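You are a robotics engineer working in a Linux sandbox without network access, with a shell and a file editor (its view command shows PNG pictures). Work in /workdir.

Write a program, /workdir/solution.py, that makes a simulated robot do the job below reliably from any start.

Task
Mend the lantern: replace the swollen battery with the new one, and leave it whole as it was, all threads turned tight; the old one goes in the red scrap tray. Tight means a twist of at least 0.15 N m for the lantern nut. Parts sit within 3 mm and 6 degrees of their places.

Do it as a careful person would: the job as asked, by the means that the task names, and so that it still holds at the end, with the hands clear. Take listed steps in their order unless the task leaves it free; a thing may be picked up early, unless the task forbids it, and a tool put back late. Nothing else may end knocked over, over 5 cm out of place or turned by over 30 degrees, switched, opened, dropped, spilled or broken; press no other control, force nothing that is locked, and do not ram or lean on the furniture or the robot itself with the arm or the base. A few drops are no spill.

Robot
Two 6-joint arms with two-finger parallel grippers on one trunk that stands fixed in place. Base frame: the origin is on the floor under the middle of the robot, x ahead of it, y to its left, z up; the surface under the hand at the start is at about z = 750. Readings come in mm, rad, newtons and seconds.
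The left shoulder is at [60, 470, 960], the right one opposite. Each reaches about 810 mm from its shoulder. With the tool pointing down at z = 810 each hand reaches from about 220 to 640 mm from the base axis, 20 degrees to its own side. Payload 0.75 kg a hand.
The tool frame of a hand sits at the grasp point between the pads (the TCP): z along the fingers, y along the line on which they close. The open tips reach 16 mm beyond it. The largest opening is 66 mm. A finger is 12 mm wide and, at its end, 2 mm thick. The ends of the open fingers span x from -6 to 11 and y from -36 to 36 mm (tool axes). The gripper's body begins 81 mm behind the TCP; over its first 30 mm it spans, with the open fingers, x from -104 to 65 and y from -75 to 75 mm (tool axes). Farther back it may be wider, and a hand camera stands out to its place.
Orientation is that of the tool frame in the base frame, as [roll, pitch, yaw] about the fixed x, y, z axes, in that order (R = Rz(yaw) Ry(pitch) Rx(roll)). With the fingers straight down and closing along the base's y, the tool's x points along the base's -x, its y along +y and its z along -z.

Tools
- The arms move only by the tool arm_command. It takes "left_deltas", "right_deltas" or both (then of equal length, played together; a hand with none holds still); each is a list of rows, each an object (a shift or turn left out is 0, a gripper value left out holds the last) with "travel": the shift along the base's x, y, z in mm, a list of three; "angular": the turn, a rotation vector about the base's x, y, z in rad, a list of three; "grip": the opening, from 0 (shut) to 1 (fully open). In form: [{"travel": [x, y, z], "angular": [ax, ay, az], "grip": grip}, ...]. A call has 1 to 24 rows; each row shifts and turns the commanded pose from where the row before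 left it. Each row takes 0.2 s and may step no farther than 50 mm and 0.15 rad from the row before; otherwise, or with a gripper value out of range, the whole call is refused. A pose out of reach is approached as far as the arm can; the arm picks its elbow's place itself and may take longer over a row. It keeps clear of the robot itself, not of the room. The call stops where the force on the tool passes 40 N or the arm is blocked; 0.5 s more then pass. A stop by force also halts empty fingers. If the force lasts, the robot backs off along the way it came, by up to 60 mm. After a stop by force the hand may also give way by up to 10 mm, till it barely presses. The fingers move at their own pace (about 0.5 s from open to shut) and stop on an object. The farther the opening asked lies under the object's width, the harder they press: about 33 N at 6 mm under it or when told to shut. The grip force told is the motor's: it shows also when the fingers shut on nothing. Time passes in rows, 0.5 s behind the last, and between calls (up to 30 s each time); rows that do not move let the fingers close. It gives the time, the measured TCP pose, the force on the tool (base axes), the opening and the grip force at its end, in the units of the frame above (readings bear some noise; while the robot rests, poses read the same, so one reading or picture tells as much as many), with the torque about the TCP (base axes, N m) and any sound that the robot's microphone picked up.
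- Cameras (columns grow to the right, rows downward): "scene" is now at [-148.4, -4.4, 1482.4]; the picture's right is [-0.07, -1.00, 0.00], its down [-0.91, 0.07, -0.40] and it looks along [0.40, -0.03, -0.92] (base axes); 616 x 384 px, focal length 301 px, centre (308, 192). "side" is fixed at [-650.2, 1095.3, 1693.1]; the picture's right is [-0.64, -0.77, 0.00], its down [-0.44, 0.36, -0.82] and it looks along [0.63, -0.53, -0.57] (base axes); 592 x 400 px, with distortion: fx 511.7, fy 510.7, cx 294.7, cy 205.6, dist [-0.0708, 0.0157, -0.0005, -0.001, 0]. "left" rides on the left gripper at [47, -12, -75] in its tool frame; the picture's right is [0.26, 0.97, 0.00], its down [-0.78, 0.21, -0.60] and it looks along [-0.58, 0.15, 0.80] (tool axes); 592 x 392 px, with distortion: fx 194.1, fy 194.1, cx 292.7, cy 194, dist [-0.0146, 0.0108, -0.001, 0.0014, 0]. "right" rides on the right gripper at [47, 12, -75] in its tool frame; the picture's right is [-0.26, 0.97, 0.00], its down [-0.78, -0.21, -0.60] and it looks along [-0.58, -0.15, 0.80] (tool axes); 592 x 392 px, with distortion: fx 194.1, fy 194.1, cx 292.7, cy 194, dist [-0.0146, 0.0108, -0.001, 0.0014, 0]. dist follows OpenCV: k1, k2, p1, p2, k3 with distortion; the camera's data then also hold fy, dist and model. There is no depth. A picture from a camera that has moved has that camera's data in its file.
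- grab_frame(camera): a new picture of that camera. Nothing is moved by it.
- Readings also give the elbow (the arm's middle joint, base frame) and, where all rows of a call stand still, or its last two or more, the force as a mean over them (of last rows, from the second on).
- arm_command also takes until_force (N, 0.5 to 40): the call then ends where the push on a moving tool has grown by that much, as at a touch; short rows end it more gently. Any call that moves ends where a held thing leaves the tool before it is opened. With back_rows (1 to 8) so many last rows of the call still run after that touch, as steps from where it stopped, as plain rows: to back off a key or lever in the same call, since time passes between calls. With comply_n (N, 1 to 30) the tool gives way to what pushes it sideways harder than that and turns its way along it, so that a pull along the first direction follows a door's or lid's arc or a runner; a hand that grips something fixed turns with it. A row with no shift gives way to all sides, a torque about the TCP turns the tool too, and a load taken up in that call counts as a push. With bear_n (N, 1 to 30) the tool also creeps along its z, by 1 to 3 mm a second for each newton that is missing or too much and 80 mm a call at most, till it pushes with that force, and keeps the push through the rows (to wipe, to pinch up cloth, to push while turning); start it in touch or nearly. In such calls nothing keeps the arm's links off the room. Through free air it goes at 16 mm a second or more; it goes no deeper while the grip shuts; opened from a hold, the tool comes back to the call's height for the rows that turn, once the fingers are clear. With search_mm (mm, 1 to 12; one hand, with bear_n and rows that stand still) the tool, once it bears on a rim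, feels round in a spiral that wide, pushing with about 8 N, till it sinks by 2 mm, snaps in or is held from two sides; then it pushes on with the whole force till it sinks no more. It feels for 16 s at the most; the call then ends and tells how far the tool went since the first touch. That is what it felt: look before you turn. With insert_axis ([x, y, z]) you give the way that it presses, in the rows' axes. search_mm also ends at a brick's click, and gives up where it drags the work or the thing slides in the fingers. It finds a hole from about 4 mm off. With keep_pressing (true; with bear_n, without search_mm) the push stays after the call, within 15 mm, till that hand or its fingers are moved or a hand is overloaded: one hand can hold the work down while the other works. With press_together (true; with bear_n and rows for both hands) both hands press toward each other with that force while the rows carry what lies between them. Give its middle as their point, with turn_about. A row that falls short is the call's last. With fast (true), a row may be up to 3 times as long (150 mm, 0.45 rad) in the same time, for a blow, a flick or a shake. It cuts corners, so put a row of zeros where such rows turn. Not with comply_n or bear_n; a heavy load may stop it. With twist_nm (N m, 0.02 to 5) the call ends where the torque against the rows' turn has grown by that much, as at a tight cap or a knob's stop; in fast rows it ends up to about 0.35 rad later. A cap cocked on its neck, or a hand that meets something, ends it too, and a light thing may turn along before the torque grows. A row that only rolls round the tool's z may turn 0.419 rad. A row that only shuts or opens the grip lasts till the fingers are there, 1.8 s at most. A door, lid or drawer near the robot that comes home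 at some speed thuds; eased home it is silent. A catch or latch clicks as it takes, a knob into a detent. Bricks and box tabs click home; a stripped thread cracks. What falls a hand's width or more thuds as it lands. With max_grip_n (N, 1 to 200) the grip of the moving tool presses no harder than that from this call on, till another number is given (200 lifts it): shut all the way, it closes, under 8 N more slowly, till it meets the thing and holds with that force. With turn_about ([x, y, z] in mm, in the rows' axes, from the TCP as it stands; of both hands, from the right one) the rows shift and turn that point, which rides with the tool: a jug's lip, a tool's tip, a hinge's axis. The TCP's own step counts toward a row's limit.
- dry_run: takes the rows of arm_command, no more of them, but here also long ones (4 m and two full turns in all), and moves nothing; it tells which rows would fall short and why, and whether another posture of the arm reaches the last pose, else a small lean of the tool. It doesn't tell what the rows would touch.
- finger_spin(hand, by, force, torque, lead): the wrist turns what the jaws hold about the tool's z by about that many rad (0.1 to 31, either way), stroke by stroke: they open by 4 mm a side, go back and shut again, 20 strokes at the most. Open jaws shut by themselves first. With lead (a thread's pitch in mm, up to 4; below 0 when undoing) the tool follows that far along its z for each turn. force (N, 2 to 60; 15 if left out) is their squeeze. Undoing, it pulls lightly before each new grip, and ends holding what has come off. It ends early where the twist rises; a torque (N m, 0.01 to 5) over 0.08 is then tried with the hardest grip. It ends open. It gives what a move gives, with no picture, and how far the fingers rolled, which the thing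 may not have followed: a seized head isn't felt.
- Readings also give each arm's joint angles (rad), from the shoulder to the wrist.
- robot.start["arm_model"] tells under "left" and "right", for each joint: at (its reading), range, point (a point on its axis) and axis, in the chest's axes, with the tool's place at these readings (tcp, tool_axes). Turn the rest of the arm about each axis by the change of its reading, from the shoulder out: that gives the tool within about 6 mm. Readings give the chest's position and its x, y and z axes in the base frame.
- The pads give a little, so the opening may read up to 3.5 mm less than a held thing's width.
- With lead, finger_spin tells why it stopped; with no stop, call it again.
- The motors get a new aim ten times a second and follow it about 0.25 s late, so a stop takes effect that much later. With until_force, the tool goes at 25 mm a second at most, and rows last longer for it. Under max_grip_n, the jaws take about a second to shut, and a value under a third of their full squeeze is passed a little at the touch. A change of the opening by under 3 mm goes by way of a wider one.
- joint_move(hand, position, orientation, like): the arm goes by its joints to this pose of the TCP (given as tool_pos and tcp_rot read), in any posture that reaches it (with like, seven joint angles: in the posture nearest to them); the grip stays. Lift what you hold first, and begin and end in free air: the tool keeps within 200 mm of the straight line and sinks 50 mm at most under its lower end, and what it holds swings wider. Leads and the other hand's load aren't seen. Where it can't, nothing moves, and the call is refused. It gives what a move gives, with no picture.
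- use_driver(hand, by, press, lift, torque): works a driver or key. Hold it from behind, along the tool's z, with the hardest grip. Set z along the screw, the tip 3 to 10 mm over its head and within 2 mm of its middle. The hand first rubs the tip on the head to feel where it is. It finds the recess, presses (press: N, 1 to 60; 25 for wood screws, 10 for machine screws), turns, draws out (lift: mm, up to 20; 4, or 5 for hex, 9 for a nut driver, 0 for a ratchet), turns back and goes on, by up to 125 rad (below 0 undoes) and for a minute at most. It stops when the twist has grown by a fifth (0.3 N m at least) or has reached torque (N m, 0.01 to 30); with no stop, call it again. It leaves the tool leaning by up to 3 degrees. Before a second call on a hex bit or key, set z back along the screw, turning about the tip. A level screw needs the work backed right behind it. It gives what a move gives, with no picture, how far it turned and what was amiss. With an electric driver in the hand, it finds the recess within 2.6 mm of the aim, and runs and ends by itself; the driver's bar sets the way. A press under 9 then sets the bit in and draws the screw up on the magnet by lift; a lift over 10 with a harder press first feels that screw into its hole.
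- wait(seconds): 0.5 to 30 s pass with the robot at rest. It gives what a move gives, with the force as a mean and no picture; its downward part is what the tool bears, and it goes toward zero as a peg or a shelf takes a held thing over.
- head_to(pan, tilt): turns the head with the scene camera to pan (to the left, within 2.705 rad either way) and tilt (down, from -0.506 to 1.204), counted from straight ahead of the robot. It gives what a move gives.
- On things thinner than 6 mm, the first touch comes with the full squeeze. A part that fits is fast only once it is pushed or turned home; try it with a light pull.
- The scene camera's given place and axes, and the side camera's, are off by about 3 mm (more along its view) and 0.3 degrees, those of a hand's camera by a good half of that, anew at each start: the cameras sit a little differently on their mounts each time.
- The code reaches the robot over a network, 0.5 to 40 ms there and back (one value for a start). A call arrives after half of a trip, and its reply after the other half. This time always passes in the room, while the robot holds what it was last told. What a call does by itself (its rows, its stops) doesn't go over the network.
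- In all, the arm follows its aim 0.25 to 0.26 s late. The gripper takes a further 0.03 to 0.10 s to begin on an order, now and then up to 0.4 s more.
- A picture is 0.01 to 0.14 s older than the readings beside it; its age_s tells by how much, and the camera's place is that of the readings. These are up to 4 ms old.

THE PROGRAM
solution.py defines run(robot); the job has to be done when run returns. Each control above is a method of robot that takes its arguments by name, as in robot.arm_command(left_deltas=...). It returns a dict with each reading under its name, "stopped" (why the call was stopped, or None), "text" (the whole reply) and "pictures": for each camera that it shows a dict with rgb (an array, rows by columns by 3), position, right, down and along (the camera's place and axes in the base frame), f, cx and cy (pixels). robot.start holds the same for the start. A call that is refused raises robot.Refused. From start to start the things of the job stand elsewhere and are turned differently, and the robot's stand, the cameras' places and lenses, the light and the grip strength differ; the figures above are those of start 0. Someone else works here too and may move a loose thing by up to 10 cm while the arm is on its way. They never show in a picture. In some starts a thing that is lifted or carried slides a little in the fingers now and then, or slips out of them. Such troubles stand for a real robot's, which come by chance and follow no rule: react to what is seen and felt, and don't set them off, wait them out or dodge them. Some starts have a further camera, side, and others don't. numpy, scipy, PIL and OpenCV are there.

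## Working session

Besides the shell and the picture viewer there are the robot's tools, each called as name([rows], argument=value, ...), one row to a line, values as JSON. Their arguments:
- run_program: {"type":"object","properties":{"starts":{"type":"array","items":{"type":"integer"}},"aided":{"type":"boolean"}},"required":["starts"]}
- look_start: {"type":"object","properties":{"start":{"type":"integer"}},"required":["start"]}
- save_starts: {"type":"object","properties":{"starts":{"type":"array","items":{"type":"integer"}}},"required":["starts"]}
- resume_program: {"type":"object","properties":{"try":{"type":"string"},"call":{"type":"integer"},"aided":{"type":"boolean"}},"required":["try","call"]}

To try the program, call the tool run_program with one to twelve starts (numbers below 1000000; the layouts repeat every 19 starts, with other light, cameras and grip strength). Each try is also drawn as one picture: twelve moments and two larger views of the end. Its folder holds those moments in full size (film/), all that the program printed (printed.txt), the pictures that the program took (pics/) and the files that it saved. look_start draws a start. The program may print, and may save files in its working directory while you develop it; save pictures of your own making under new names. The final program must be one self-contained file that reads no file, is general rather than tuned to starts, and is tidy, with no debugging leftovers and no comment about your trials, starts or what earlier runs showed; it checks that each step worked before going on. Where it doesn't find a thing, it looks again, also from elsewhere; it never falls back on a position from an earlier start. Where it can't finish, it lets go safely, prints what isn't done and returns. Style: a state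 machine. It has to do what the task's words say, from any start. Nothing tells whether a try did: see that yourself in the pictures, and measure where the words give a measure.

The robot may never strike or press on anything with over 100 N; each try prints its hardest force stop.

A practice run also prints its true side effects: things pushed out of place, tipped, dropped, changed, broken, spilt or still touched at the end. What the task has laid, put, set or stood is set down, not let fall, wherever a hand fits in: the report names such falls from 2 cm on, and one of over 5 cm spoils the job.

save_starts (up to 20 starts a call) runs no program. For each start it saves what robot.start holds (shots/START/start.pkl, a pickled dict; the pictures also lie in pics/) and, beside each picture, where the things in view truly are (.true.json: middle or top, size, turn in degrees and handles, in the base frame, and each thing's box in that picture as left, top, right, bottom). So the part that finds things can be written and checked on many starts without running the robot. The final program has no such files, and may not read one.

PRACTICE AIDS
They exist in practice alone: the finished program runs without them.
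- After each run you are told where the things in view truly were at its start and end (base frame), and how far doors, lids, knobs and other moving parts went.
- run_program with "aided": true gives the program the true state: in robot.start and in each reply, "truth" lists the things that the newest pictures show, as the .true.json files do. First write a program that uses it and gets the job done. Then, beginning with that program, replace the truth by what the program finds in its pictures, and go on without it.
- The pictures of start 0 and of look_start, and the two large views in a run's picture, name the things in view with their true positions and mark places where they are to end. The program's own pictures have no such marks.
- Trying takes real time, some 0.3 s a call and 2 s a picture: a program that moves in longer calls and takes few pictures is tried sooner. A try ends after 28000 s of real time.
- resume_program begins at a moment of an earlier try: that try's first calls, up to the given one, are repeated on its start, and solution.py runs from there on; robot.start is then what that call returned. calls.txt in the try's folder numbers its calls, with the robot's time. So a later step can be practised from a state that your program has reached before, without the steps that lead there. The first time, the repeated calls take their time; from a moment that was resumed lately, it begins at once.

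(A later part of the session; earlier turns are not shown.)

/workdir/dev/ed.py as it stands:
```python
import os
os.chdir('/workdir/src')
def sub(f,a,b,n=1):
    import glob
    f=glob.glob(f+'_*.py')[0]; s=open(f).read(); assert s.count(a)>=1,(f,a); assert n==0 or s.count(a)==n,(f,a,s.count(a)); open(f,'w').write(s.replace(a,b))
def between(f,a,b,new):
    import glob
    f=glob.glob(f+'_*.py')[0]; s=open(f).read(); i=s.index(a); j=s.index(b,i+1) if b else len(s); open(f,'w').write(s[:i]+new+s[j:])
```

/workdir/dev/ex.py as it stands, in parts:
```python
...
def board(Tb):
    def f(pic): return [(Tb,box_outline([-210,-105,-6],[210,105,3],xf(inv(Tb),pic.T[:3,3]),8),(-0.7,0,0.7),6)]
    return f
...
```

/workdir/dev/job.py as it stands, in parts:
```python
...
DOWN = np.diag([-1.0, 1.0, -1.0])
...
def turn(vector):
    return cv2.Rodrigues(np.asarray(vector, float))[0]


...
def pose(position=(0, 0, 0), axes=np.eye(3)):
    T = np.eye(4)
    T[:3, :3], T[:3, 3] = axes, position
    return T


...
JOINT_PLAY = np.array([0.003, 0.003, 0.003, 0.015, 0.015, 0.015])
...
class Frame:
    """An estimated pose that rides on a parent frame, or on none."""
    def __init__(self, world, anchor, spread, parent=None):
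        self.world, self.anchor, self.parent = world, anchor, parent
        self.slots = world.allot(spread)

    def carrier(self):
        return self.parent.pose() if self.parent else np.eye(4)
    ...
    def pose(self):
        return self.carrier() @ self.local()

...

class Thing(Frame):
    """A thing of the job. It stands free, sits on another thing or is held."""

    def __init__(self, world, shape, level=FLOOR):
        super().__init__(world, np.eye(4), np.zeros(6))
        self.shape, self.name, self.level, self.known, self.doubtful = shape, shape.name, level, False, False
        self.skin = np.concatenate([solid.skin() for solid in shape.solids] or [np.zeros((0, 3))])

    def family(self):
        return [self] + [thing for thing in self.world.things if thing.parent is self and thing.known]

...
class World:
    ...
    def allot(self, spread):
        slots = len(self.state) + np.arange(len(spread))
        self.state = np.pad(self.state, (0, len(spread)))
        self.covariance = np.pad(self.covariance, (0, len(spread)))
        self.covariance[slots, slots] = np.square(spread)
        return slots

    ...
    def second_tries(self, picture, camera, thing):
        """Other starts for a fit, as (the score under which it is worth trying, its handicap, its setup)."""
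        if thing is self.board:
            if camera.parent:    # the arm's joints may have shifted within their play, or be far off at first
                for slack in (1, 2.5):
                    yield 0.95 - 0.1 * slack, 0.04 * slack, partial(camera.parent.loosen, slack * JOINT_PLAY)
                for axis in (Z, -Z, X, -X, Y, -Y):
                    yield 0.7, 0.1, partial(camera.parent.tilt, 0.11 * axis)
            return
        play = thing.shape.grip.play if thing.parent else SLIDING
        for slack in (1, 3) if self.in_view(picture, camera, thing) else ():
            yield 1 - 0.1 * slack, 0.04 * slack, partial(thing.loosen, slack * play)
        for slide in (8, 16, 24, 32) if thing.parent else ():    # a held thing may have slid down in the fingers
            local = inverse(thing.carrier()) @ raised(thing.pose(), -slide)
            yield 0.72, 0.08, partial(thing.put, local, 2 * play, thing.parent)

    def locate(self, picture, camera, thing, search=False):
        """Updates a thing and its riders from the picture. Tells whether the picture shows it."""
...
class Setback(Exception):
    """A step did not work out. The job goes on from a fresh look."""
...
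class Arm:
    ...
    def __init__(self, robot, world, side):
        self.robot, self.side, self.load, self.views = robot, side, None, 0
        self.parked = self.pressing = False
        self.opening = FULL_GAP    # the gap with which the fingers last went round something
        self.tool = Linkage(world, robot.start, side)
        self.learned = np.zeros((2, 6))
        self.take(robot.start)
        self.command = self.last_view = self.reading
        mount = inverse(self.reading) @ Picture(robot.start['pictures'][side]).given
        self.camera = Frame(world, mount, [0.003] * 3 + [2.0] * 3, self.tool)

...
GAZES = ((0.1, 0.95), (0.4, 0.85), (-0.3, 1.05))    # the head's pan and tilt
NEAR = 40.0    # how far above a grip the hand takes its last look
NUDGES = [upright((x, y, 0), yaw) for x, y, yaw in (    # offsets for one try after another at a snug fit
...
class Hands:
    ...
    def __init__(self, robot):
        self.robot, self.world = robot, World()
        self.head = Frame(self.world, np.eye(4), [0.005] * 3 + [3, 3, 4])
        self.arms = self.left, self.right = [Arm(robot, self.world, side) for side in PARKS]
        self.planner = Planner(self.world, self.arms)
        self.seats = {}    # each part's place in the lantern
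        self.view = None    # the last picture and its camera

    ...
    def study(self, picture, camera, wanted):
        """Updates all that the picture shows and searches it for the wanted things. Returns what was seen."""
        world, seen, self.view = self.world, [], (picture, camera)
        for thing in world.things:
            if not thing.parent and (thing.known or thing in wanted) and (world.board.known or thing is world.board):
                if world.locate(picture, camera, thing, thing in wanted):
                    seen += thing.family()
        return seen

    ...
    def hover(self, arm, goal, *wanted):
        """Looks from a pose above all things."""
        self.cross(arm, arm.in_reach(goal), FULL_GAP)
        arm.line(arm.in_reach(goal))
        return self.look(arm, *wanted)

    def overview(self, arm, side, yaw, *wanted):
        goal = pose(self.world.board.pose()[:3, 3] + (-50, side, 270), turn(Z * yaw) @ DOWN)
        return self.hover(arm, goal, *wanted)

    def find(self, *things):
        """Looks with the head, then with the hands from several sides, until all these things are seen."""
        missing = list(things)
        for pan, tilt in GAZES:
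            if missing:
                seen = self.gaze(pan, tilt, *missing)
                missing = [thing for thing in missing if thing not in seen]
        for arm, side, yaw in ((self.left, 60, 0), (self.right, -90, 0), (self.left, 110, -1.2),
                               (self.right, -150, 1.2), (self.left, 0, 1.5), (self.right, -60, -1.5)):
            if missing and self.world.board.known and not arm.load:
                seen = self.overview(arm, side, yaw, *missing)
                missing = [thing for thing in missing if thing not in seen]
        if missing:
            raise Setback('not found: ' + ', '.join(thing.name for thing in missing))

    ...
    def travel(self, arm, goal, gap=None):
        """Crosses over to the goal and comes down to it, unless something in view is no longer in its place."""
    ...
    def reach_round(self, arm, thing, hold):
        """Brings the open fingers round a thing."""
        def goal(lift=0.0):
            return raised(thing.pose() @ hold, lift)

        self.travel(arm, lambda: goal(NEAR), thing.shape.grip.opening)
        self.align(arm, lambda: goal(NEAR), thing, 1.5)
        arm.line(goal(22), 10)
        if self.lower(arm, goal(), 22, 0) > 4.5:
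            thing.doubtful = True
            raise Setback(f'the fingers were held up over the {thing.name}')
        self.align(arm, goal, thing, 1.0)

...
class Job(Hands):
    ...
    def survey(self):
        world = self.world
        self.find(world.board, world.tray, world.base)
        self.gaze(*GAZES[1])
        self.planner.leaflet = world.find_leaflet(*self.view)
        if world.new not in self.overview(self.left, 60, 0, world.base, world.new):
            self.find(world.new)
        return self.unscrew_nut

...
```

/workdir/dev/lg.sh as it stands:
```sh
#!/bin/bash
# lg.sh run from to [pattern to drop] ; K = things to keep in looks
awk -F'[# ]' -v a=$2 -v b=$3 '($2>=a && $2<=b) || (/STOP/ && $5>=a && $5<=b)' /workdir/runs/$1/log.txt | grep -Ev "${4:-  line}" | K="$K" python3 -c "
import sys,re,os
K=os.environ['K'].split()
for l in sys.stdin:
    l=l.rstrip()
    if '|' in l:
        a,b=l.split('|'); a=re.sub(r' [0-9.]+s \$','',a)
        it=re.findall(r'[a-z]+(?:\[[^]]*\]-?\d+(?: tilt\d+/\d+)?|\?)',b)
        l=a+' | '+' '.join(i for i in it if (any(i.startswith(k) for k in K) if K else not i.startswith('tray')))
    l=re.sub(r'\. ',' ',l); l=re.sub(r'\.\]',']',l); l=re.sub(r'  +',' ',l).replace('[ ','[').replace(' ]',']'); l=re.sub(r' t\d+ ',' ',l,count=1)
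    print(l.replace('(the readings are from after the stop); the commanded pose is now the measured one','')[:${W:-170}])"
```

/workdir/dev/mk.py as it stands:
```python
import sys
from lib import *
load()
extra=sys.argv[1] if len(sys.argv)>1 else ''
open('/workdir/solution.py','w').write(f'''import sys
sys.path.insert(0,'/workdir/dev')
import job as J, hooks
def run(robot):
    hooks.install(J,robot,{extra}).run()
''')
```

```bash
cd /workdir/dev; python - <<'E'
from ed import *
sub('d',"""        self.slots = world.allot(spread)

    def carrier""","""        self.slots = world.allot(spread)

    def carrier""")
sub('d','''class Thing(Frame):''','''class Camera(Frame):
    """A camera's frame. It is oriented once it has seen the board."""

    oriented = False


class Thing(Frame):''')
between('d',"            if camera.parent:    # the arm's","            return\n        play",'''            for slack in (1, 2.5) if camera.parent else ():    # the arm's joints may have shifted within their play
                yield 0.95 - 0.1 * slack, 0.04 * slack, partial(camera.parent.loosen, slack * JOINT_PLAY)
            for way in sorted(np.mgrid[-1:2, -1:2, -1:2].reshape(3, -1).T, key=np.linalg.norm)[1:]:
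                if camera.parent and not camera.oriented:
                    yield 0.8, 0.1, partial(camera.parent.tilt, 0.09 * way)
''')
sub('e',"self.camera = Frame(","self.camera = Camera(")
sub('g',"self.head = Frame(","self.head = Camera(")
sub('g',"""            if not thing.parent and (thing.known or thing in wanted) and (world.board.known or thing is world.board):
                if world.locate(picture, camera, thing, thing in wanted):
                    seen += thing.family()
""","""            if not thing.parent and (thing.known or thing in wanted) and (camera.oriented or thing is world.board):
                if world.locate(picture, camera, thing, thing in wanted):
                    seen += thing.family()
                    camera.oriented = True
""")
sub('g',"NEAR = 40.0","""OVERVIEWS = (('left', 60, 0), ('right', -90, 0), ('left', 110, -1.2), ('right', -150, 1.2), ('left', 0, 1.5),
             ('right', -60, -1.5))    # a hand, its place left of the board's middle and its yaw
NEAR = 40.0""")
between('g',"    def overview(self","    def find(self",'''    def overview(self, side, left, yaw, *wanted):
        goal = pose(self.world.board.pose()[:3, 3] + (-50, left, 270), turn(Z * yaw) @ DOWN)
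        return self.hover(getattr(self, side), goal, *wanted)

    def orient(self, arm):
        """Shows the board to a hand's camera that has not seen it yet."""
        for view in OVERVIEWS:
            if view[0] == arm.side and not arm.camera.oriented:
                self.overview(*view)
        if not arm.camera.oriented:
            raise Setback(f'the {arm.side} camera does not find the board')

''')
between('g',"        for arm, side, yaw in ((self.left, 60","        if missing:\n            raise",'''        for view in OVERVIEWS:
            if missing and self.world.board.known and not getattr(self, view[0]).load:
                seen = self.overview(*view, *missing)
                missing = [thing for thing in missing if thing not in seen]
''')
sub('g',"        self.travel(arm, lambda: goal(NEAR), thing","        self.orient(arm)\n        self.travel(arm, lambda: goal(NEAR), thing")
sub('h',"self.overview(self.left, 60, 0, world.base, world.new)","self.overview(*OVERVIEWS[0], world.base, world.new)")
E
OMP_NUM_THREADS=1 python rp2.py 20 016_start{3,2}; python mk.py; cat ../solution.py; awk 'length>120' job.py
```

```text
016_start3
 #13l ok 0.74/78 0.15/106 0.16/105 0.16/105 0.08/108 0.82/108 0.06/121 0.83/109 0.20/113 0.05/106 0.25/106 0.02/123 0.77/108 0.04/118 0.11/114 0.82/108 0.06/118 0.21/112 0.08/104 0.02/122 0.37/102 0.02/125 0.10/120 0.67/108 0.03/118 0.25/112 0.03/115 0.37/101 0.02/124 0.00/109 0.96/26 d[-15 -18 141 8 -3 -1] dJ[-5 3 -1 -3 -25 136] roll0.8 lean0.01 board[8 1]
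 #16l ok 1.00/115 0.76/90 0.89/90 d[-1 1 -3 -0 1 -0] dJ[-4 13 -28 1 15 -7] roll-2.7 lean0.01 board[11 0]
016_start2
 #13l ok 0.85/78 0.36/96 0.36/96 0.36/96 0.00/117 1.00/87 0.57/28 0.67/27 0.85/26 d[41 -115 -58 7 -3 -2] dJ[59 -12 21 -116 -51 19] roll0.8 lean0.12 board[2 1]
 #16l ok 0.69/111 1.00/111 0.92/62 d[4 -0 0 2 3 -0] dJ[-5 -1 0 -3 4 -6] roll-2.7 lean0.07 board[3 0]
import sys
sys.path.insert(0,'/workdir/dev')
import job as J, hooks
def run(robot):
    hooks.install(J,robot,).run()
```

run_program(starts=[13,15,16,17,18,22,33,20], aided=true)

```text
start 13: the program ran to its end; ended at 815 s after 509 calls; force stops 0; side effects: none; picture: runs/017_start13/film.png
truly, at the start (base frame, mm): lantern base middle [315.0, 81.0, 830.0], turned -141.0 degrees; new battery middle [307.0, -29.0, 788.0], turned -66.0 degrees; lantern deck middle [316.0, 80.0, 845.0], turned -141.0 degrees; lantern globe middle [316.0, 80.0, 864.0], turned -141.0 degrees; lantern nut middle [316.0, 80.0, 906.0], turned -141.0 degrees; red scrap tray inside top [394.0, -203.0, 754.0], turned -97.0 degrees; red scrap tray middle [394.0, -203.0, 765.0], turned -97.0 degrees; tweezers middle [479.0, -28.0, 755.0], turned 76.0 degrees; tweezer leaf middle [481.0, -41.0, 754.0], turned to -0.0 degrees (shut 0.0, open 4.0); blue repair board middle [323.0, 117.0, 754.0], turned -90.0 degrees; empty bulb housing middle [550.0, -272.0, 769.0], turned 71.0 degrees; red probe lead middle [505.0, 62.0, 753.0]; driver chip middle [483.0, 80.0, 751.0], turned -50.0 degrees; desoldering pump middle [606.0, -175.0, 763.0], turned -173.0 degrees; red test probe middle [544.0, 46.0, 755.0], turned 97.0 degrees; bridge rectifier middle [612.0, -40.0, 752.0], turned -98.0 degrees
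truly, at the end (base frame, mm): lantern base middle [313.0, 83.0, 830.0], turned -140.0 degrees; new battery middle [308.0, -29.0, 788.0], turned -66.0 degrees; lantern deck middle [314.0, 82.0, 845.0], turned -140.0 degrees; lantern globe middle [383.0, 16.0, 790.0], turned -135.0 degrees; lantern nut middle [363.0, 226.0, 764.0], turned 27.0 degrees; red scrap tray inside top [394.0, -203.0, 754.0], turned -97.0 degrees; lantern leaflet middle [312.0, 556.0, 883.0], turned -91.0 degrees; short stand iron plug middle [487.0, -580.0, 801.0], turned 90.0 degrees; iron strip switch middle [486.0, -525.0, 781.0], turned to -12.0 degrees (shut -12.0, open 12.0); black crocodile clip middle [473.0, 511.0, 754.0], turned 176.0 degrees; spring stand iron plug middle [487.0, -640.0, 801.0], turned 90.0 degrees; green hook clip middle [489.0, 555.0, 753.0], turned 99.0 degrees; yellow hook clip middle [501.0, 557.0, 753.0], turned 96.0 degrees; red hook clip middle [515.0, 546.0, 753.0], turned 103.0 degrees; red scrap tray middle [394.0, -203.0, 765.0], turned -97.0 degrees; usb lead socket middle [527.0, 574.0, 754.0], turned 95.0 degrees
truly, parts that move: tweezer leaf turns from 0 (shut) to 4 (open) degrees: -0 at the start, -0 to -0 on the way, -0 at the end; iron strip switch turns from -12 (shut) to 12 (open) degrees: -12 at the start, -12 to -12 on the way, -12 at the end
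remove_deck: the lantern deck has left the fingers
find_old_battery: the old battery is not to be seen
find_old_battery: not found: lantern base
find_old_battery: not found: lantern base
find_old_battery: not found: lantern base
find_old_battery: not found: lantern base
find_old_battery: not found: lantern base
find_old_battery: not found: lantern base
find_old_battery: not found: lantern base
Not done: find old battery, and all that follows it.

start 15: the program ran to its end; ended at 718 s after 546 calls; force stops 0; side effects: none; picture: runs/017_start15/film.png
truly, at the start (base frame, mm): lantern base middle [357.0, 118.0, 830.0], turned -75.0 degrees; new battery middle [333.0, -15.0, 788.0], turned -118.0 degrees; lantern deck middle [358.0, 118.0, 845.0], turned -75.0 degrees; lantern globe middle [358.0, 118.0, 864.0], turned -75.0 degrees; lantern nut middle [358.0, 118.0, 906.0], turned -75.0 degrees; red scrap tray inside top [447.0, -163.0, 754.0], turned -85.0 degrees; red scrap tray middle [447.0, -163.0, 765.0], turned -85.0 degrees; tweezers middle [529.0, 22.0, 755.0], turned 76.0 degrees; blue repair board middle [366.0, 152.0, 754.0], turned -90.0 degrees; empty bulb housing middle [600.0, -222.0, 769.0], turned 71.0 degrees; desoldering pump middle [656.0, -125.0, 763.0], turned -173.0 degrees; red probe lead middle [555.0, 112.0, 753.0]; red test probe middle [594.0, 96.0, 755.0], turned 97.0 degrees; bridge rectifier middle [662.0, 10.0, 752.0], turned -98.0 degrees
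truly, at the end (base frame, mm): lantern base middle [354.0, 121.0, 830.0], turned -81.0 degrees; new battery middle [351.0, 147.0, 793.0], turned -81.0 degrees; lantern deck middle [355.0, 122.0, 845.0], turned -81.0 degrees; lantern globe middle [356.0, 122.0, 864.0], turned -81.0 degrees; lantern nut middle [355.0, 122.0, 906.0], turned 151.0 degrees; swollen battery middle [451.0, -162.0, 786.0], turned -152.0 degrees; red scrap tray inside top [448.0, -163.0, 754.0], turned -85.0 degrees; lantern leaflet middle [363.0, 643.0, 883.0], turned -93.0 degrees; short stand iron plug middle [537.0, -530.0, 801.0], turned 90.0 degrees; iron strip switch middle [536.0, -475.0, 781.0], turned to -12.0 degrees (shut -12.0, open 12.0); spring stand iron plug middle [537.0, -590.0, 801.0], turned 90.0 degrees; black crocodile clip middle [523.0, 561.0, 754.0], turned 176.0 degrees; blue repair board middle [366.0, 152.0, 754.0], turned -90.0 degrees
truly, parts that move: iron strip switch turns from -12 (shut) to 12 (open) degrees: -12 at the start, -12 to -12 on the way, -12 at the end; tweezer leaf turns from 0 (shut) to 4 (open) degrees: -0 at the start, -0 to -0 on the way, -0 at the end; pump plunger slides from 0 (shut) to 40 (open) mm: -0 at the start, -0 to -0 on the way, -0 at the end; pump release button slides from 0 (shut) to 3 (open) mm: -0 at the start, -0 to -0 on the way, -0 at the end
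scrap_old_battery: the lantern globe has moved
The nut is on by 6.3 turns and tight with 0.29 N m.
The lantern is mended.

start 16: the program ran to its end; ended at 551 s after 448 calls; force stops 0; side effects: none; picture: runs/017_start16/film.png
truly, at the start (base frame, mm): lantern base middle [312.0, 57.0, 830.0], turned -117.0 degrees; new battery middle [356.0, -103.0, 788.0], turned -79.0 degrees; lantern deck middle [313.0, 57.0, 845.0], turned -117.0 degrees; lantern globe middle [313.0, 57.0, 864.0], turned -117.0 degrees; lantern nut middle [313.0, 57.0, 906.0], turned -117.0 degrees; red scrap tray inside top [334.0, -334.0, 754.0], turned -69.0 degrees; tweezers middle [479.0, -128.0, 755.0], turned 76.0 degrees; tweezer leaf middle [481.0, -141.0, 754.0], turned to -0.0 degrees (shut 0.0, open 4.0); red scrap tray middle [334.0, -334.0, 765.0], turned -69.0 degrees; blue repair board middle [317.0, -2.0, 754.0], turned -89.0 degrees; red probe lead middle [505.0, -38.0, 753.0]; red test probe middle [544.0, -54.0, 755.0], turned 97.0 degrees; desoldering pump middle [606.0, -275.0, 763.0], turned -173.0 degrees; empty bulb housing middle [550.0, -372.0, 769.0], turned 71.0 degrees; bridge rectifier middle [612.0, -140.0, 752.0], turned -98.0 degrees; thread seal tape spool middle [611.0, -80.0, 763.0], turned -90.0 degrees
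truly, at the end (base frame, mm): lantern base middle [304.0, 61.0, 830.0], turned -117.0 degrees; new battery middle [317.0, 84.0, 793.0], turned -117.0 degrees; lantern deck middle [304.0, 62.0, 845.0], turned -117.0 degrees; lantern globe middle [377.0, -1.0, 790.0], turned -89.0 degrees; lantern nut middle [321.0, -57.0, 764.0], turned -7.0 degrees; swollen battery middle [338.0, -332.0, 786.0], turned -23.0 degrees; red scrap tray inside top [334.0, -334.0, 754.0], turned -69.0 degrees; blue repair board middle [318.0, -3.0, 754.0], turned -89.0 degrees; driver chip middle [483.0, -20.0, 751.0], turned -50.0 degrees; red probe lead middle [505.0, -38.0, 753.0]; tweezers middle [479.0, -128.0, 755.0], turned 76.0 degrees; tweezer leaf middle [481.0, -141.0, 754.0], turned to -0.0 degrees (shut 0.0, open 4.0); red test probe middle [544.0, -54.0, 755.0], turned 97.0 degrees; black probe lead middle [546.0, 69.0, 754.0]; red probe plug middle [545.0, 74.0, 754.0], turned -98.0 degrees; red tester clip middle [534.0, 102.0, 755.0], turned -98.0 degrees
truly, parts that move: tweezer leaf turns from 0 (shut) to 4 (open) degrees: -0 at the start, -0 to -0 on the way, -0 at the end; iron strip switch turns from -12 (shut) to 12 (open) degrees: -12 at the start, -12 to -12 on the way, -12 at the end
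fit_new_battery: the lantern base has moved
fit_globe: the fingers were held up over the lantern globe
fit_globe: 1.0015151515151515 is not a number from 0 to 1
fit_globe: 1.0015151515151515 is not a number from 0 to 1
fit_globe: 1.0015151515151515 is not a number from 0 to 1
fit_globe: 1.0015151515151515 is not a number from 0 to 1
fit_globe: 1.0015151515151515 is not a number from 0 to 1
fit_globe: 1.0015151515151515 is not a number from 0 to 1
fit_globe: 1.0015151515151515 is not a number from 0 to 1
Not done: fit globe, and all that follows it.

start 17: the program ran to its end; ended at 803 s after 540 calls; force stops 0; side effects: none; picture: runs/017_start17/film.png
truly, at the start (base frame, mm): lantern base middle [341.0, 246.0, 830.0], turned -112.0 degrees; new battery middle [367.0, 24.0, 789.0], turned -15.0 degrees; lantern deck middle [342.0, 245.0, 845.0], turned -112.0 degrees; lantern globe middle [342.0, 245.0, 864.0], turned -112.0 degrees; lantern nut middle [342.0, 245.0, 906.0], turned -112.0 degrees; red scrap tray inside top [385.0, -129.0, 754.0], turned -98.0 degrees; short stand iron plug middle [537.0, -480.0, 801.0], turned 90.0 degrees; spring stand iron plug middle [537.0, -540.0, 801.0], turned 90.0 degrees; iron strip switch middle [536.0, -425.0, 781.0], turned to -12.0 degrees (shut -12.0, open 12.0); spring stand iron cord middle [671.0, -448.0, 780.0]; worn green sponge middle [668.0, -362.0, 780.0]; short stand iron cord middle [681.0, -463.0, 771.0]; flux brush middle [691.0, -489.0, 770.0], turned -85.0 degrees; blue repair board middle [353.0, 210.0, 754.0], turned -90.0 degrees; spare led board middle [720.0, -401.0, 793.0], turned -93.0 degrees; bottle cap middle [766.0, -292.0, 913.0], turned -90.0 degrees
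truly, at the end (base frame, mm): lantern base middle [333.0, 246.0, 830.0], turned -111.0 degrees; new battery middle [324.0, 28.0, 769.0], turned 90.0 degrees; lantern deck middle [403.0, 120.0, 795.0], turned -90.0 degrees; lantern globe middle [413.0, 339.0, 790.0], turned -89.0 degrees; lantern nut middle [274.0, 108.0, 764.0], turned -5.0 degrees; swollen battery middle [389.0, -125.0, 786.0], turned -142.0 degrees; red scrap tray inside top [386.0, -129.0, 754.0], turned -98.0 degrees; lantern leaflet middle [351.0, 654.0, 883.0], turned -92.0 degrees; short stand iron plug middle [537.0, -480.0, 801.0], turned 90.0 degrees; spring stand iron plug middle [537.0, -540.0, 801.0], turned 90.0 degrees; iron strip switch middle [536.0, -425.0, 781.0], turned to -12.0 degrees (shut -12.0, open 12.0); blue repair board middle [353.0, 210.0, 754.0], turned -90.0 degrees
truly, parts that move: iron strip switch turns from -12 (shut) to 12 (open) degrees: -12 at the start, -12 to -12 on the way, -12 at the end; tweezer leaf turns from 0 (shut) to 4 (open) degrees: -0 at the start, -0 to -0 on the way, -0 at the end; pump release button slides from 0 (shut) to 3 (open) mm: -0 at the start, -0 to -0 on the way, -0 at the end
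fit_new_battery: the left arm was stopped: stopped in row 9 (left hand): the held thing left the tool; the commanded pose is now the measured one
fit_new_battery: not found: new battery
fit_new_battery: the new battery has moved
fit_new_battery: the new battery has moved
fit_new_battery: the new battery has moved
fit_new_battery: the new battery has moved
fit_new_battery: the new battery has moved
fit_new_battery: the new battery has moved
Not done: fit new battery, and all that follows it.

start 18: the program ran to its end; ended at 714 s after 542 calls; force stops 0; side effects: none; picture: runs/017_start18/film.png
truly, at the start (base frame, mm): lantern base middle [297.0, 112.0, 830.0], turned -113.0 degrees; new battery middle [318.0, 221.0, 788.0], turned 108.0 degrees; lantern deck middle [298.0, 111.0, 845.0], turned -113.0 degrees; lantern globe middle [298.0, 111.0, 864.0], turned -113.0 degrees; lantern nut middle [298.0, 111.0, 906.0], turned -113.0 degrees; red scrap tray inside top [403.0, -157.0, 754.0], turned -86.0 degrees; red scrap tray middle [403.0, -157.0, 765.0], turned -86.0 degrees; blue repair board middle [322.0, 155.0, 754.0], turned -88.0 degrees; tweezers middle [479.0, 22.0, 755.0], turned 76.0 degrees; tweezer leaf middle [481.0, 9.0, 754.0], turned to -0.0 degrees (shut 0.0, open 4.0); driver chip middle [483.0, 130.0, 751.0], turned -50.0 degrees; red probe lead middle [505.0, 112.0, 753.0]; red test probe middle [544.0, 96.0, 755.0], turned 97.0 degrees; empty bulb housing middle [550.0, -222.0, 769.0], turned 71.0 degrees; desoldering pump middle [606.0, -125.0, 763.0], turned -173.0 degrees; lantern leaflet middle [316.0, 598.0, 883.0], turned -91.0 degrees
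truly, at the end (base frame, mm): lantern base middle [287.0, 120.0, 830.0], turned -119.0 degrees; new battery middle [301.0, 142.0, 793.0], turned -119.0 degrees; lantern deck middle [288.0, 120.0, 845.0], turned -119.0 degrees; lantern globe middle [288.0, 120.0, 864.0], turned -119.0 degrees; lantern nut middle [288.0, 120.0, 906.0], turned 113.0 degrees; swollen battery middle [405.0, -155.0, 786.0], turned -131.0 degrees; red scrap tray inside top [403.0, -157.0, 754.0], turned -86.0 degrees; lantern leaflet middle [316.0, 598.0, 883.0], turned -91.0 degrees; short stand iron plug middle [487.0, -530.0, 801.0], turned 90.0 degrees; iron strip switch middle [486.0, -475.0, 781.0], turned to -12.0 degrees (shut -12.0, open 12.0); spring stand iron plug middle [487.0, -590.0, 801.0], turned 90.0 degrees; black crocodile clip middle [473.0, 561.0, 754.0], turned 176.0 degrees; green hook clip middle [489.0, 605.0, 753.0], turned 99.0 degrees; yellow hook clip middle [501.0, 607.0, 753.0], turned 96.0 degrees; red hook clip middle [515.0, 596.0, 753.0], turned 103.0 degrees; black tester clip middle [546.0, 310.0, 755.0], turned -56.0 degrees
truly, parts that move: tweezer leaf turns from 0 (shut) to 4 (open) degrees: -0 at the start, -0 to -0 on the way, -0 at the end; iron strip switch turns from -12 (shut) to 12 (open) degrees: -12 at the start, -12 to -12 on the way, -12 at the end; pump release button slides from 0 (shut) to 3 (open) mm: -0 at the start, -0 to -0 on the way, -0 at the end
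The nut is on by 6.4 turns and tight with 0.21 N m.
The lantern is mended.

start 22: the program ran to its end; ended at 813 s after 665 calls; force stops 0; side effects: none; picture: runs/017_start22/film.png
truly, at the start (base frame, mm): lantern base middle [495.0, 166.0, 830.0], turned -85.0 degrees; new battery middle [511.0, 54.0, 788.0], turned -35.0 degrees; lantern deck middle [496.0, 166.0, 845.0], turned -85.0 degrees; lantern globe middle [496.0, 166.0, 864.0], turned -85.0 degrees; lantern nut middle [496.0, 166.0, 906.0], turned -85.0 degrees; red scrap tray inside top [464.0, -284.0, 754.0], turned -66.0 degrees; blue repair board middle [452.0, 48.0, 754.0], turned -90.0 degrees; lantern leaflet middle [449.0, 533.0, 883.0], turned -89.0 degrees; red scrap tray middle [464.0, -284.0, 765.0], turned -66.0 degrees; tweezers middle [629.0, -78.0, 755.0], turned 76.0 degrees; tweezer leaf middle [631.0, -91.0, 754.0], turned to -0.0 degrees (shut 0.0, open 4.0)
truly, at the end (base frame, mm): lantern base middle [497.0, 172.0, 830.0], turned -96.0 degrees; new battery middle [500.0, 198.0, 793.0], turned -96.0 degrees; lantern deck middle [498.0, 171.0, 845.0], turned -96.0 degrees; lantern globe middle [498.0, 172.0, 864.0], turned -97.0 degrees; lantern nut middle [498.0, 172.0, 906.0], turned 35.0 degrees; swollen battery middle [467.0, -283.0, 786.0], turned 24.0 degrees; red scrap tray inside top [464.0, -284.0, 754.0], turned -66.0 degrees; lantern leaflet middle [449.0, 533.0, 883.0], turned -89.0 degrees; red scrap tray middle [464.0, -284.0, 765.0], turned -66.0 degrees
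truly, parts that move: tweezer leaf turns from 0 (shut) to 4 (open) degrees: -0 at the start, -0 to -0 on the way, -0 at the end; iron strip switch turns from -12 (shut) to 12 (open) degrees: -12 at the start, -12 to -12 on the way, -12 at the end; pump release button slides from 0 (shut) to 3 (open) mm: -0 at the start, -0 to -0 on the way, -0 at the end
remove_deck: the lantern deck slid in the fingers
scrap_old_battery: the left arm was stopped: stopped in row 8 (left hand): the held thing left the tool; the commanded pose is now the measured one
The nut is on by 6.4 turns and tight with 0.24 N m.
The lantern is mended.

start 33: the program ran to its end; ended at 881 s after 710 calls; force stops 0; side effects: none; picture: runs/017_start33/film.png
truly, at the start (base frame, mm): lantern base middle [457.0, 59.0, 830.0], turned -99.0 degrees; new battery middle [462.0, -61.0, 788.0], turned 97.0 degrees; lantern deck middle [458.0, 58.0, 845.0], turned -99.0 degrees; lantern globe middle [458.0, 58.0, 864.0], turned -99.0 degrees; lantern nut middle [458.0, 58.0, 906.0], turned -99.0 degrees; red scrap tray inside top [447.0, -250.0, 754.0], turned -106.0 degrees; red scrap tray middle [447.0, -250.0, 765.0], turned -106.0 degrees; blue repair board middle [463.0, 55.0, 754.0], turned -93.0 degrees; tweezers middle [629.0, -78.0, 755.0], turned 76.0 degrees; tweezer leaf middle [631.0, -91.0, 754.0], turned to -0.0 degrees (shut 0.0, open 4.0); driver chip middle [633.0, 30.0, 751.0], turned -50.0 degrees; red probe lead middle [655.0, 12.0, 753.0]
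truly, at the end (base frame, mm): lantern base middle [452.0, 62.0, 830.0], turned -103.0 degrees; new battery middle [459.0, 88.0, 793.0], turned -103.0 degrees; lantern deck middle [453.0, 63.0, 845.0], turned -103.0 degrees; lantern globe middle [454.0, 62.0, 864.0], turned -102.0 degrees; lantern nut middle [453.0, 62.0, 906.0], turned 70.0 degrees; swollen battery middle [450.0, -248.0, 786.0], turned 29.0 degrees; red scrap tray inside top [448.0, -250.0, 754.0], turned -106.0 degrees; lantern leaflet middle [456.0, 505.0, 883.0], turned -93.0 degrees; red scrap tray middle [448.0, -250.0, 765.0], turned -106.0 degrees
truly, parts that move: tweezer leaf turns from 0 (shut) to 4 (open) degrees: -0 at the start, -0 to -0 on the way, -0 at the end
The nut is on by 6.4 turns and tight with 0.24 N m.
The lantern is mended.

start 20: the program ran to its end; ended at 804 s after 575 calls; force stops 0; side effects: none; picture: runs/017_start20/film.png
truly, at the start (base frame, mm): lantern base middle [310.0, 65.0, 830.0], turned -45.0 degrees; new battery middle [395.0, 108.0, 788.0], turned 89.0 degrees; lantern deck middle [310.0, 66.0, 845.0], turned -45.0 degrees; lantern globe middle [310.0, 66.0, 864.0], turned -45.0 degrees; lantern nut middle [310.0, 66.0, 906.0], turned -45.0 degrees; red scrap tray inside top [365.0, -304.0, 754.0], turned -86.0 degrees; blue repair board middle [326.0, 54.0, 754.0], turned -87.0 degrees; tweezers middle [479.0, -78.0, 755.0], turned 76.0 degrees; tweezer leaf middle [481.0, -91.0, 754.0], turned to -0.0 degrees (shut 0.0, open 4.0); red probe lead middle [505.0, 12.0, 753.0]; red scrap tray middle [365.0, -304.0, 765.0], turned -86.0 degrees; red test probe middle [544.0, -4.0, 755.0], turned 97.0 degrees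; red tester clip middle [534.0, 152.0, 755.0], turned -98.0 degrees; red probe plug middle [545.0, 124.0, 754.0], turned -98.0 degrees; black probe lead middle [546.0, 119.0, 754.0]; black tester clip middle [546.0, 210.0, 755.0], turned -56.0 degrees
truly, at the end (base frame, mm): lantern base middle [305.0, 69.0, 830.0], turned -46.0 degrees; new battery middle [288.0, 88.0, 793.0], turned -46.0 degrees; lantern deck middle [306.0, 70.0, 845.0], turned -46.0 degrees; lantern globe middle [306.0, 70.0, 864.0], turned -49.0 degrees; lantern nut middle [306.0, 70.0, 906.0], turned 176.0 degrees; swollen battery middle [370.0, -301.0, 786.0], turned 27.0 degrees; red scrap tray inside top [365.0, -304.0, 754.0], turned -86.0 degrees; lantern leaflet middle [318.0, 501.0, 883.0], turned -92.0 degrees; red scrap tray middle [365.0, -304.0, 765.0], turned -86.0 degrees; black crocodile clip middle [473.0, 461.0, 754.0], turned 176.0 degrees; iron strip switch middle [486.0, -575.0, 781.0], turned to -12.0 degrees (shut -12.0, open 12.0); short stand iron plug middle [487.0, -630.0, 801.0], turned 90.0 degrees; green hook clip middle [489.0, 505.0, 753.0], turned 99.0 degrees; yellow hook clip middle [501.0, 507.0, 753.0], turned 96.0 degrees; red hook clip middle [515.0, 496.0, 753.0], turned 103.0 degrees; usb lead socket middle [527.0, 524.0, 754.0], turned 95.0 degrees
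truly, parts that move: tweezer leaf turns from 0 (shut) to 4 (open) degrees: -0 at the start, -0 to -0 on the way, -0 at the end; iron strip switch turns from -12 (shut) to 12 (open) degrees: -12 at the start, -12 to -12 on the way, -12 at the end; pump release button slides from 0 (shut) to 3 (open) mm: -0 at the start, -0 to -0 on the way, -0 at the end
scrap_old_battery: the swollen battery is not where it was
scrap_old_battery: the swollen battery is not where it was
scrap_old_battery: the swollen battery is not well in hand
start_nut: the lantern nut is not well in hand
The nut is on by 6.3 turns and tight with 0.27 N m.
The lantern is mended.
```

```bash
cd /workdir/dev; grep -H -E "DOUBT|SETBACK|STOP|NOT SEAT" ../runs/017_*/log.txt | sed 's/..\/runs\/017_//; s/\/log.txt//; s/ t[0-9]* */ /; s/the commanded pose is now the measured one//' | awk -F: '{k=$1; $1=""; a[k]=a[k] ";" $0} END{for(k in a) print k, substr(a[k],1,700)}' | sed 's/DOUBT repair board/Db/g; s/Setback//g; s/  */ /g'; K="base deck" ./lg.sh 017_start13 160 215 "grip"
```

```text
start33 ; #228 DOUBT lantern globe; #461 NOT SEATED lantern deck [-0.9 -3.8 12.8] -3.0
start15 ; #156 DOUBT lantern base; #256 DOUBT lantern globe; #256 SETBACK scrap_old_battery ('the lantern globe has moved')
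start16 ; #276 DOUBT lantern base; #276 SETBACK fit_new_battery ('the lantern base has moved'); #432 SETBACK fit_globe ('the fingers were held up over the lantern globe'); #434 SETBACK recover Refused('1.0015151515151515 is not a number from 0 to 1'); #436 SETBACK recover Refused('1.0015151515151515 is not a number from 0 to 1'); #438 SETBACK recover Refused('1.0015151515151515 is not a number from 0 to 1'); #440 SETBACK recover Refused('1.0015151515151515 is not a number from 0 to 1'); #442 SETBACK recover Refused('1.0015151515151515 is not a number from 0 to 1'); #444 SETBACK recover Refused('1.0015151515151515 is not a number from 0 to 1'); #446 SETBACK recover Refused('1.0015151515
start17 ; #301 arm_command STOP/SOUND stopped in row 9 (left hand) he held thing left the tool; None; #301 SETBACK fit_new_battery ('the left arm was stopped stopped in row 9 (left hand) the held thing left the tool; '); #348 SETBACK recover ('not found new battery'); #379 DOUBT new battery; #379 SETBACK fit_new_battery ('the new battery has moved'); #410 DOUBT new battery; #410 SETBACK fit_new_battery ('the new battery has moved'); #441 DOUBT new battery; #441 SETBACK fit_new_battery ('the new battery has moved'); #472 DOUBT new battery; #472 SETBACK fit_new_battery ('the new battery has moved'); #503 DOUBT new battery; #503 SETBACK fit_new_battery 
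start20 ; #245 SETBACK scrap_old_battery ('the swollen battery is not where it was'); #263 SETBACK scrap_old_battery ('the swollen battery is not where it was'); #281 DOUBT scrap tray; #284 SETBACK scrap_old_battery ('the swollen battery is not well in hand'); #455 DOUBT lantern base; #455 SETBACK start_nut ('the lantern nut is not well in hand')
start22 ; #208 SETBACK remove_deck ('the lantern deck slid in the fingers'); #266 arm_command STOP/SOUND stopped in row 8 (left hand) he held thing left the tool; None; #266 SETBACK scrap_old_battery ('the left arm was stopped stopped in row 8 (left hand) the held thing left the tool; ')
start13 ; #163 SETBACK remove_deck ('the lantern deck has left the fingers'); #164 arm_command STOP/SOUND stopped in row 1 (left hand) he held thing left the tool; None; #174 DOUBT lantern base; #174 SETBACK find_old_battery ('the old battery is not to be seen'); #221 SETBACK recover ('not found lantern base'); #268 SETBACK recover ('not found lantern base'); #315 SETBACK recover ('not found lantern base'); #362 SETBACK recover ('not found lantern base'); #409 SETBACK recover ('not found lantern base'); #456 SETBACK recover ('not found lantern base'); #503 SETBACK recover ('not found lantern base')
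#160 look l [317.9 75.6 879.4] y-50.1 t23.1 g38.0 | base[4.7 -5.9 0.5]-0 deck[3.9 -4.1 0.2]0
#161 line l [317.9 76.9 878.2] err [-0.1 -0.3 0.3] [2 -4 4] F [2.3, -0.3, 0.2]
#163 line l [317.6 76.9 984.3] err [-1.2 -0 -3] [2 1 -1] F [0.2, -1.0, -7.1]
#163 SETBACK remove_deck Setback('the lantern deck has left the fingers')
#163 RECOVER
 #164 arm_command STOP/SOUND stopped in row 1 (left hand): the held thing left the tool; the commanded pose is now the measured one None
#166 line l [316.2 76.5 981.6] err [0.5 0.3 0.2] [0 0 0] F [1.6, -2.7, -1.8]
#167 line l [316.7 76.8 1100] err [-0.1 0.1 2.3] [-14 -7 -5] F [-4.4, 6.2, -5.1]
#168 line l [300 430 1100] err [-0.3 1 11.5] [-7 -25 0] F [2.5, -0.7, 1.4]
#171 look head | deck[3.7 -3.9 -50]1
#171 STATE remove_deck
#171 STATE find_old_battery
#172 line l [292.6 77.1 1100.6] err [1.2 -0 -2.1] [-1 -5 -1] F [-7.5, 12.1, -8.8]
#173 line l [292.6 77.1 946] err [1.6 0.6 -3] [6 0 -7] F [1.5, -1.4, 4.5]
#174 DOUBT lantern base
#174 look l [293.4 78 943.5] y-0.5 t0.3 g66.0 | deck[5.3 -4.2 -50]0
#174 SETBACK find_old_battery Setback('the old battery is not to be seen')
#174 RECOVER
#177 line l [294.5 78.5 956] err [1.7 -0.5 -1] [2 2 3] F [0.7, -2.7, -5.0]
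#178 line l [296.2 78 1100] err [1.1 0 -1.4] [0 -4 -0] F [-6.5, 10.9, -7.4]
#179 line l [300 430 1100] err [-2.6 0.9 1.5] [-6 -7 1] F [7.4, -1.2, 3.3]
#182 look head | deck[5.3 -4 -50]0
#184 look head | deck[5.3 -3.9 -50]0
#186 look head | deck[5.3 -3.8 -50]0
#188 look head | deck[5.3 -3.8 -50]0
#189 line l [276.7 172.2 1096.6] err [-0.1 0.8 2.7] [2 -3 -3] F [-4.9, 7.2, -5.6]
#190 line l [276.7 172.2 1026] err [1 0.1 -1] [-0 -4 -0] F [-0.5, -0.5, 4.1]
#191 look l [277.7 172.4 1024.5] y-0.1 t0.2 g66.0 | deck[5.3 -3.8 -50]0
#192 line l [277.7 172.4 1100] err [1.2 -1.5 0.3] [-5 -7 -1] F [-4.5, 8.5, -6.1]
#193 line l [300 430 1100] err [-0.3 -0.8 1.1] [2 -5 2] F [7.7, -1.0, 3.3]
#195 line r [258 -20 1101.3] err [0.1 2.3 -3.7] [2 -0 -2] F [-6.7, -18.1, -10.3]
#196 line r [276 20.6 1026] err [0.6 1 -2.9] [1 0 8] F [-7.9, -19.4, -6.2]
#197 look r [279.1 15.6 1022.9] y0.9 t1.2 g66.0 | 
#198 line r [279.1 15.6 1100] err [-17.2 -38.2 0.6] [-5 4 3] F [1.0, 1.8, -4.4]
#199 line r [300 -430 1100] err [-3.8 -1.4 3.6] [6 -20 5] F [6.1, 2.6, 3.6]
#201 line l [276.6 222.3 1096.4] err [0.8 2.5 0.5] [2 -7 1] F [-4.1, 6.0, -6.6]
#202 line l [276.6 222.3 1026] err [0.3 1.5 -1.1] [-1 -2 -4] F [0.6, -0.2, 4.5]
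#203 look l [277.1 223.3 1024.5] y-69.0 t0.1 g66.0 | deck[3.9 -5.3 -50]-0
#204 line l [277.1 223.3 1100] err [1 0.2 -0.1] [2 -0 -5] F [-5.4, 4.2, -6.5]
#205 line l [300 430 1100] err [0.1 1 -0.2] [-1 -5 -3] F [6.0, -1.5, 1.6]
#207 line r [276.6 -37.7 1098] err [0.5 -1 -1.1] [2 -5 -1] F [-8.8, -18.0, -11.4]
#208 line r [276.6 -37.7 1026] err [-0.2 -0.4 -2.9] [-6 4 -2] F [8.9, 15.6, 5.2]
#209 look r [276.7 -36.8 1023.5] y68.7 t0.4 g66.0 | deck[3.8 -4.8 -50]-0
#210 line r [276.7 -36.8 1100] err [-0.8 -0.7 -2.2] [-3 1 -3] F [-7.7, -18.4, -10.3]
#211 line r [300 -430 1100] err [-4.2 1.7 5.7] [-3 -13 8] F [8.7, 2.4, 5.0]
#213 line l [276.6 112.3 1095.8] err [0.9 -1.4 -1.4] [4 -2 -5] F [-4.9, 10.4, -7.5]
#214 line l [276.6 112.3 1026] err [1 -2.2 -3.2] [3 0 -1] F [0.8, -1.3, -2.1]
#215 look l [277.6 110.6 1023] y85.9 t0.2 g66.0 | 
```

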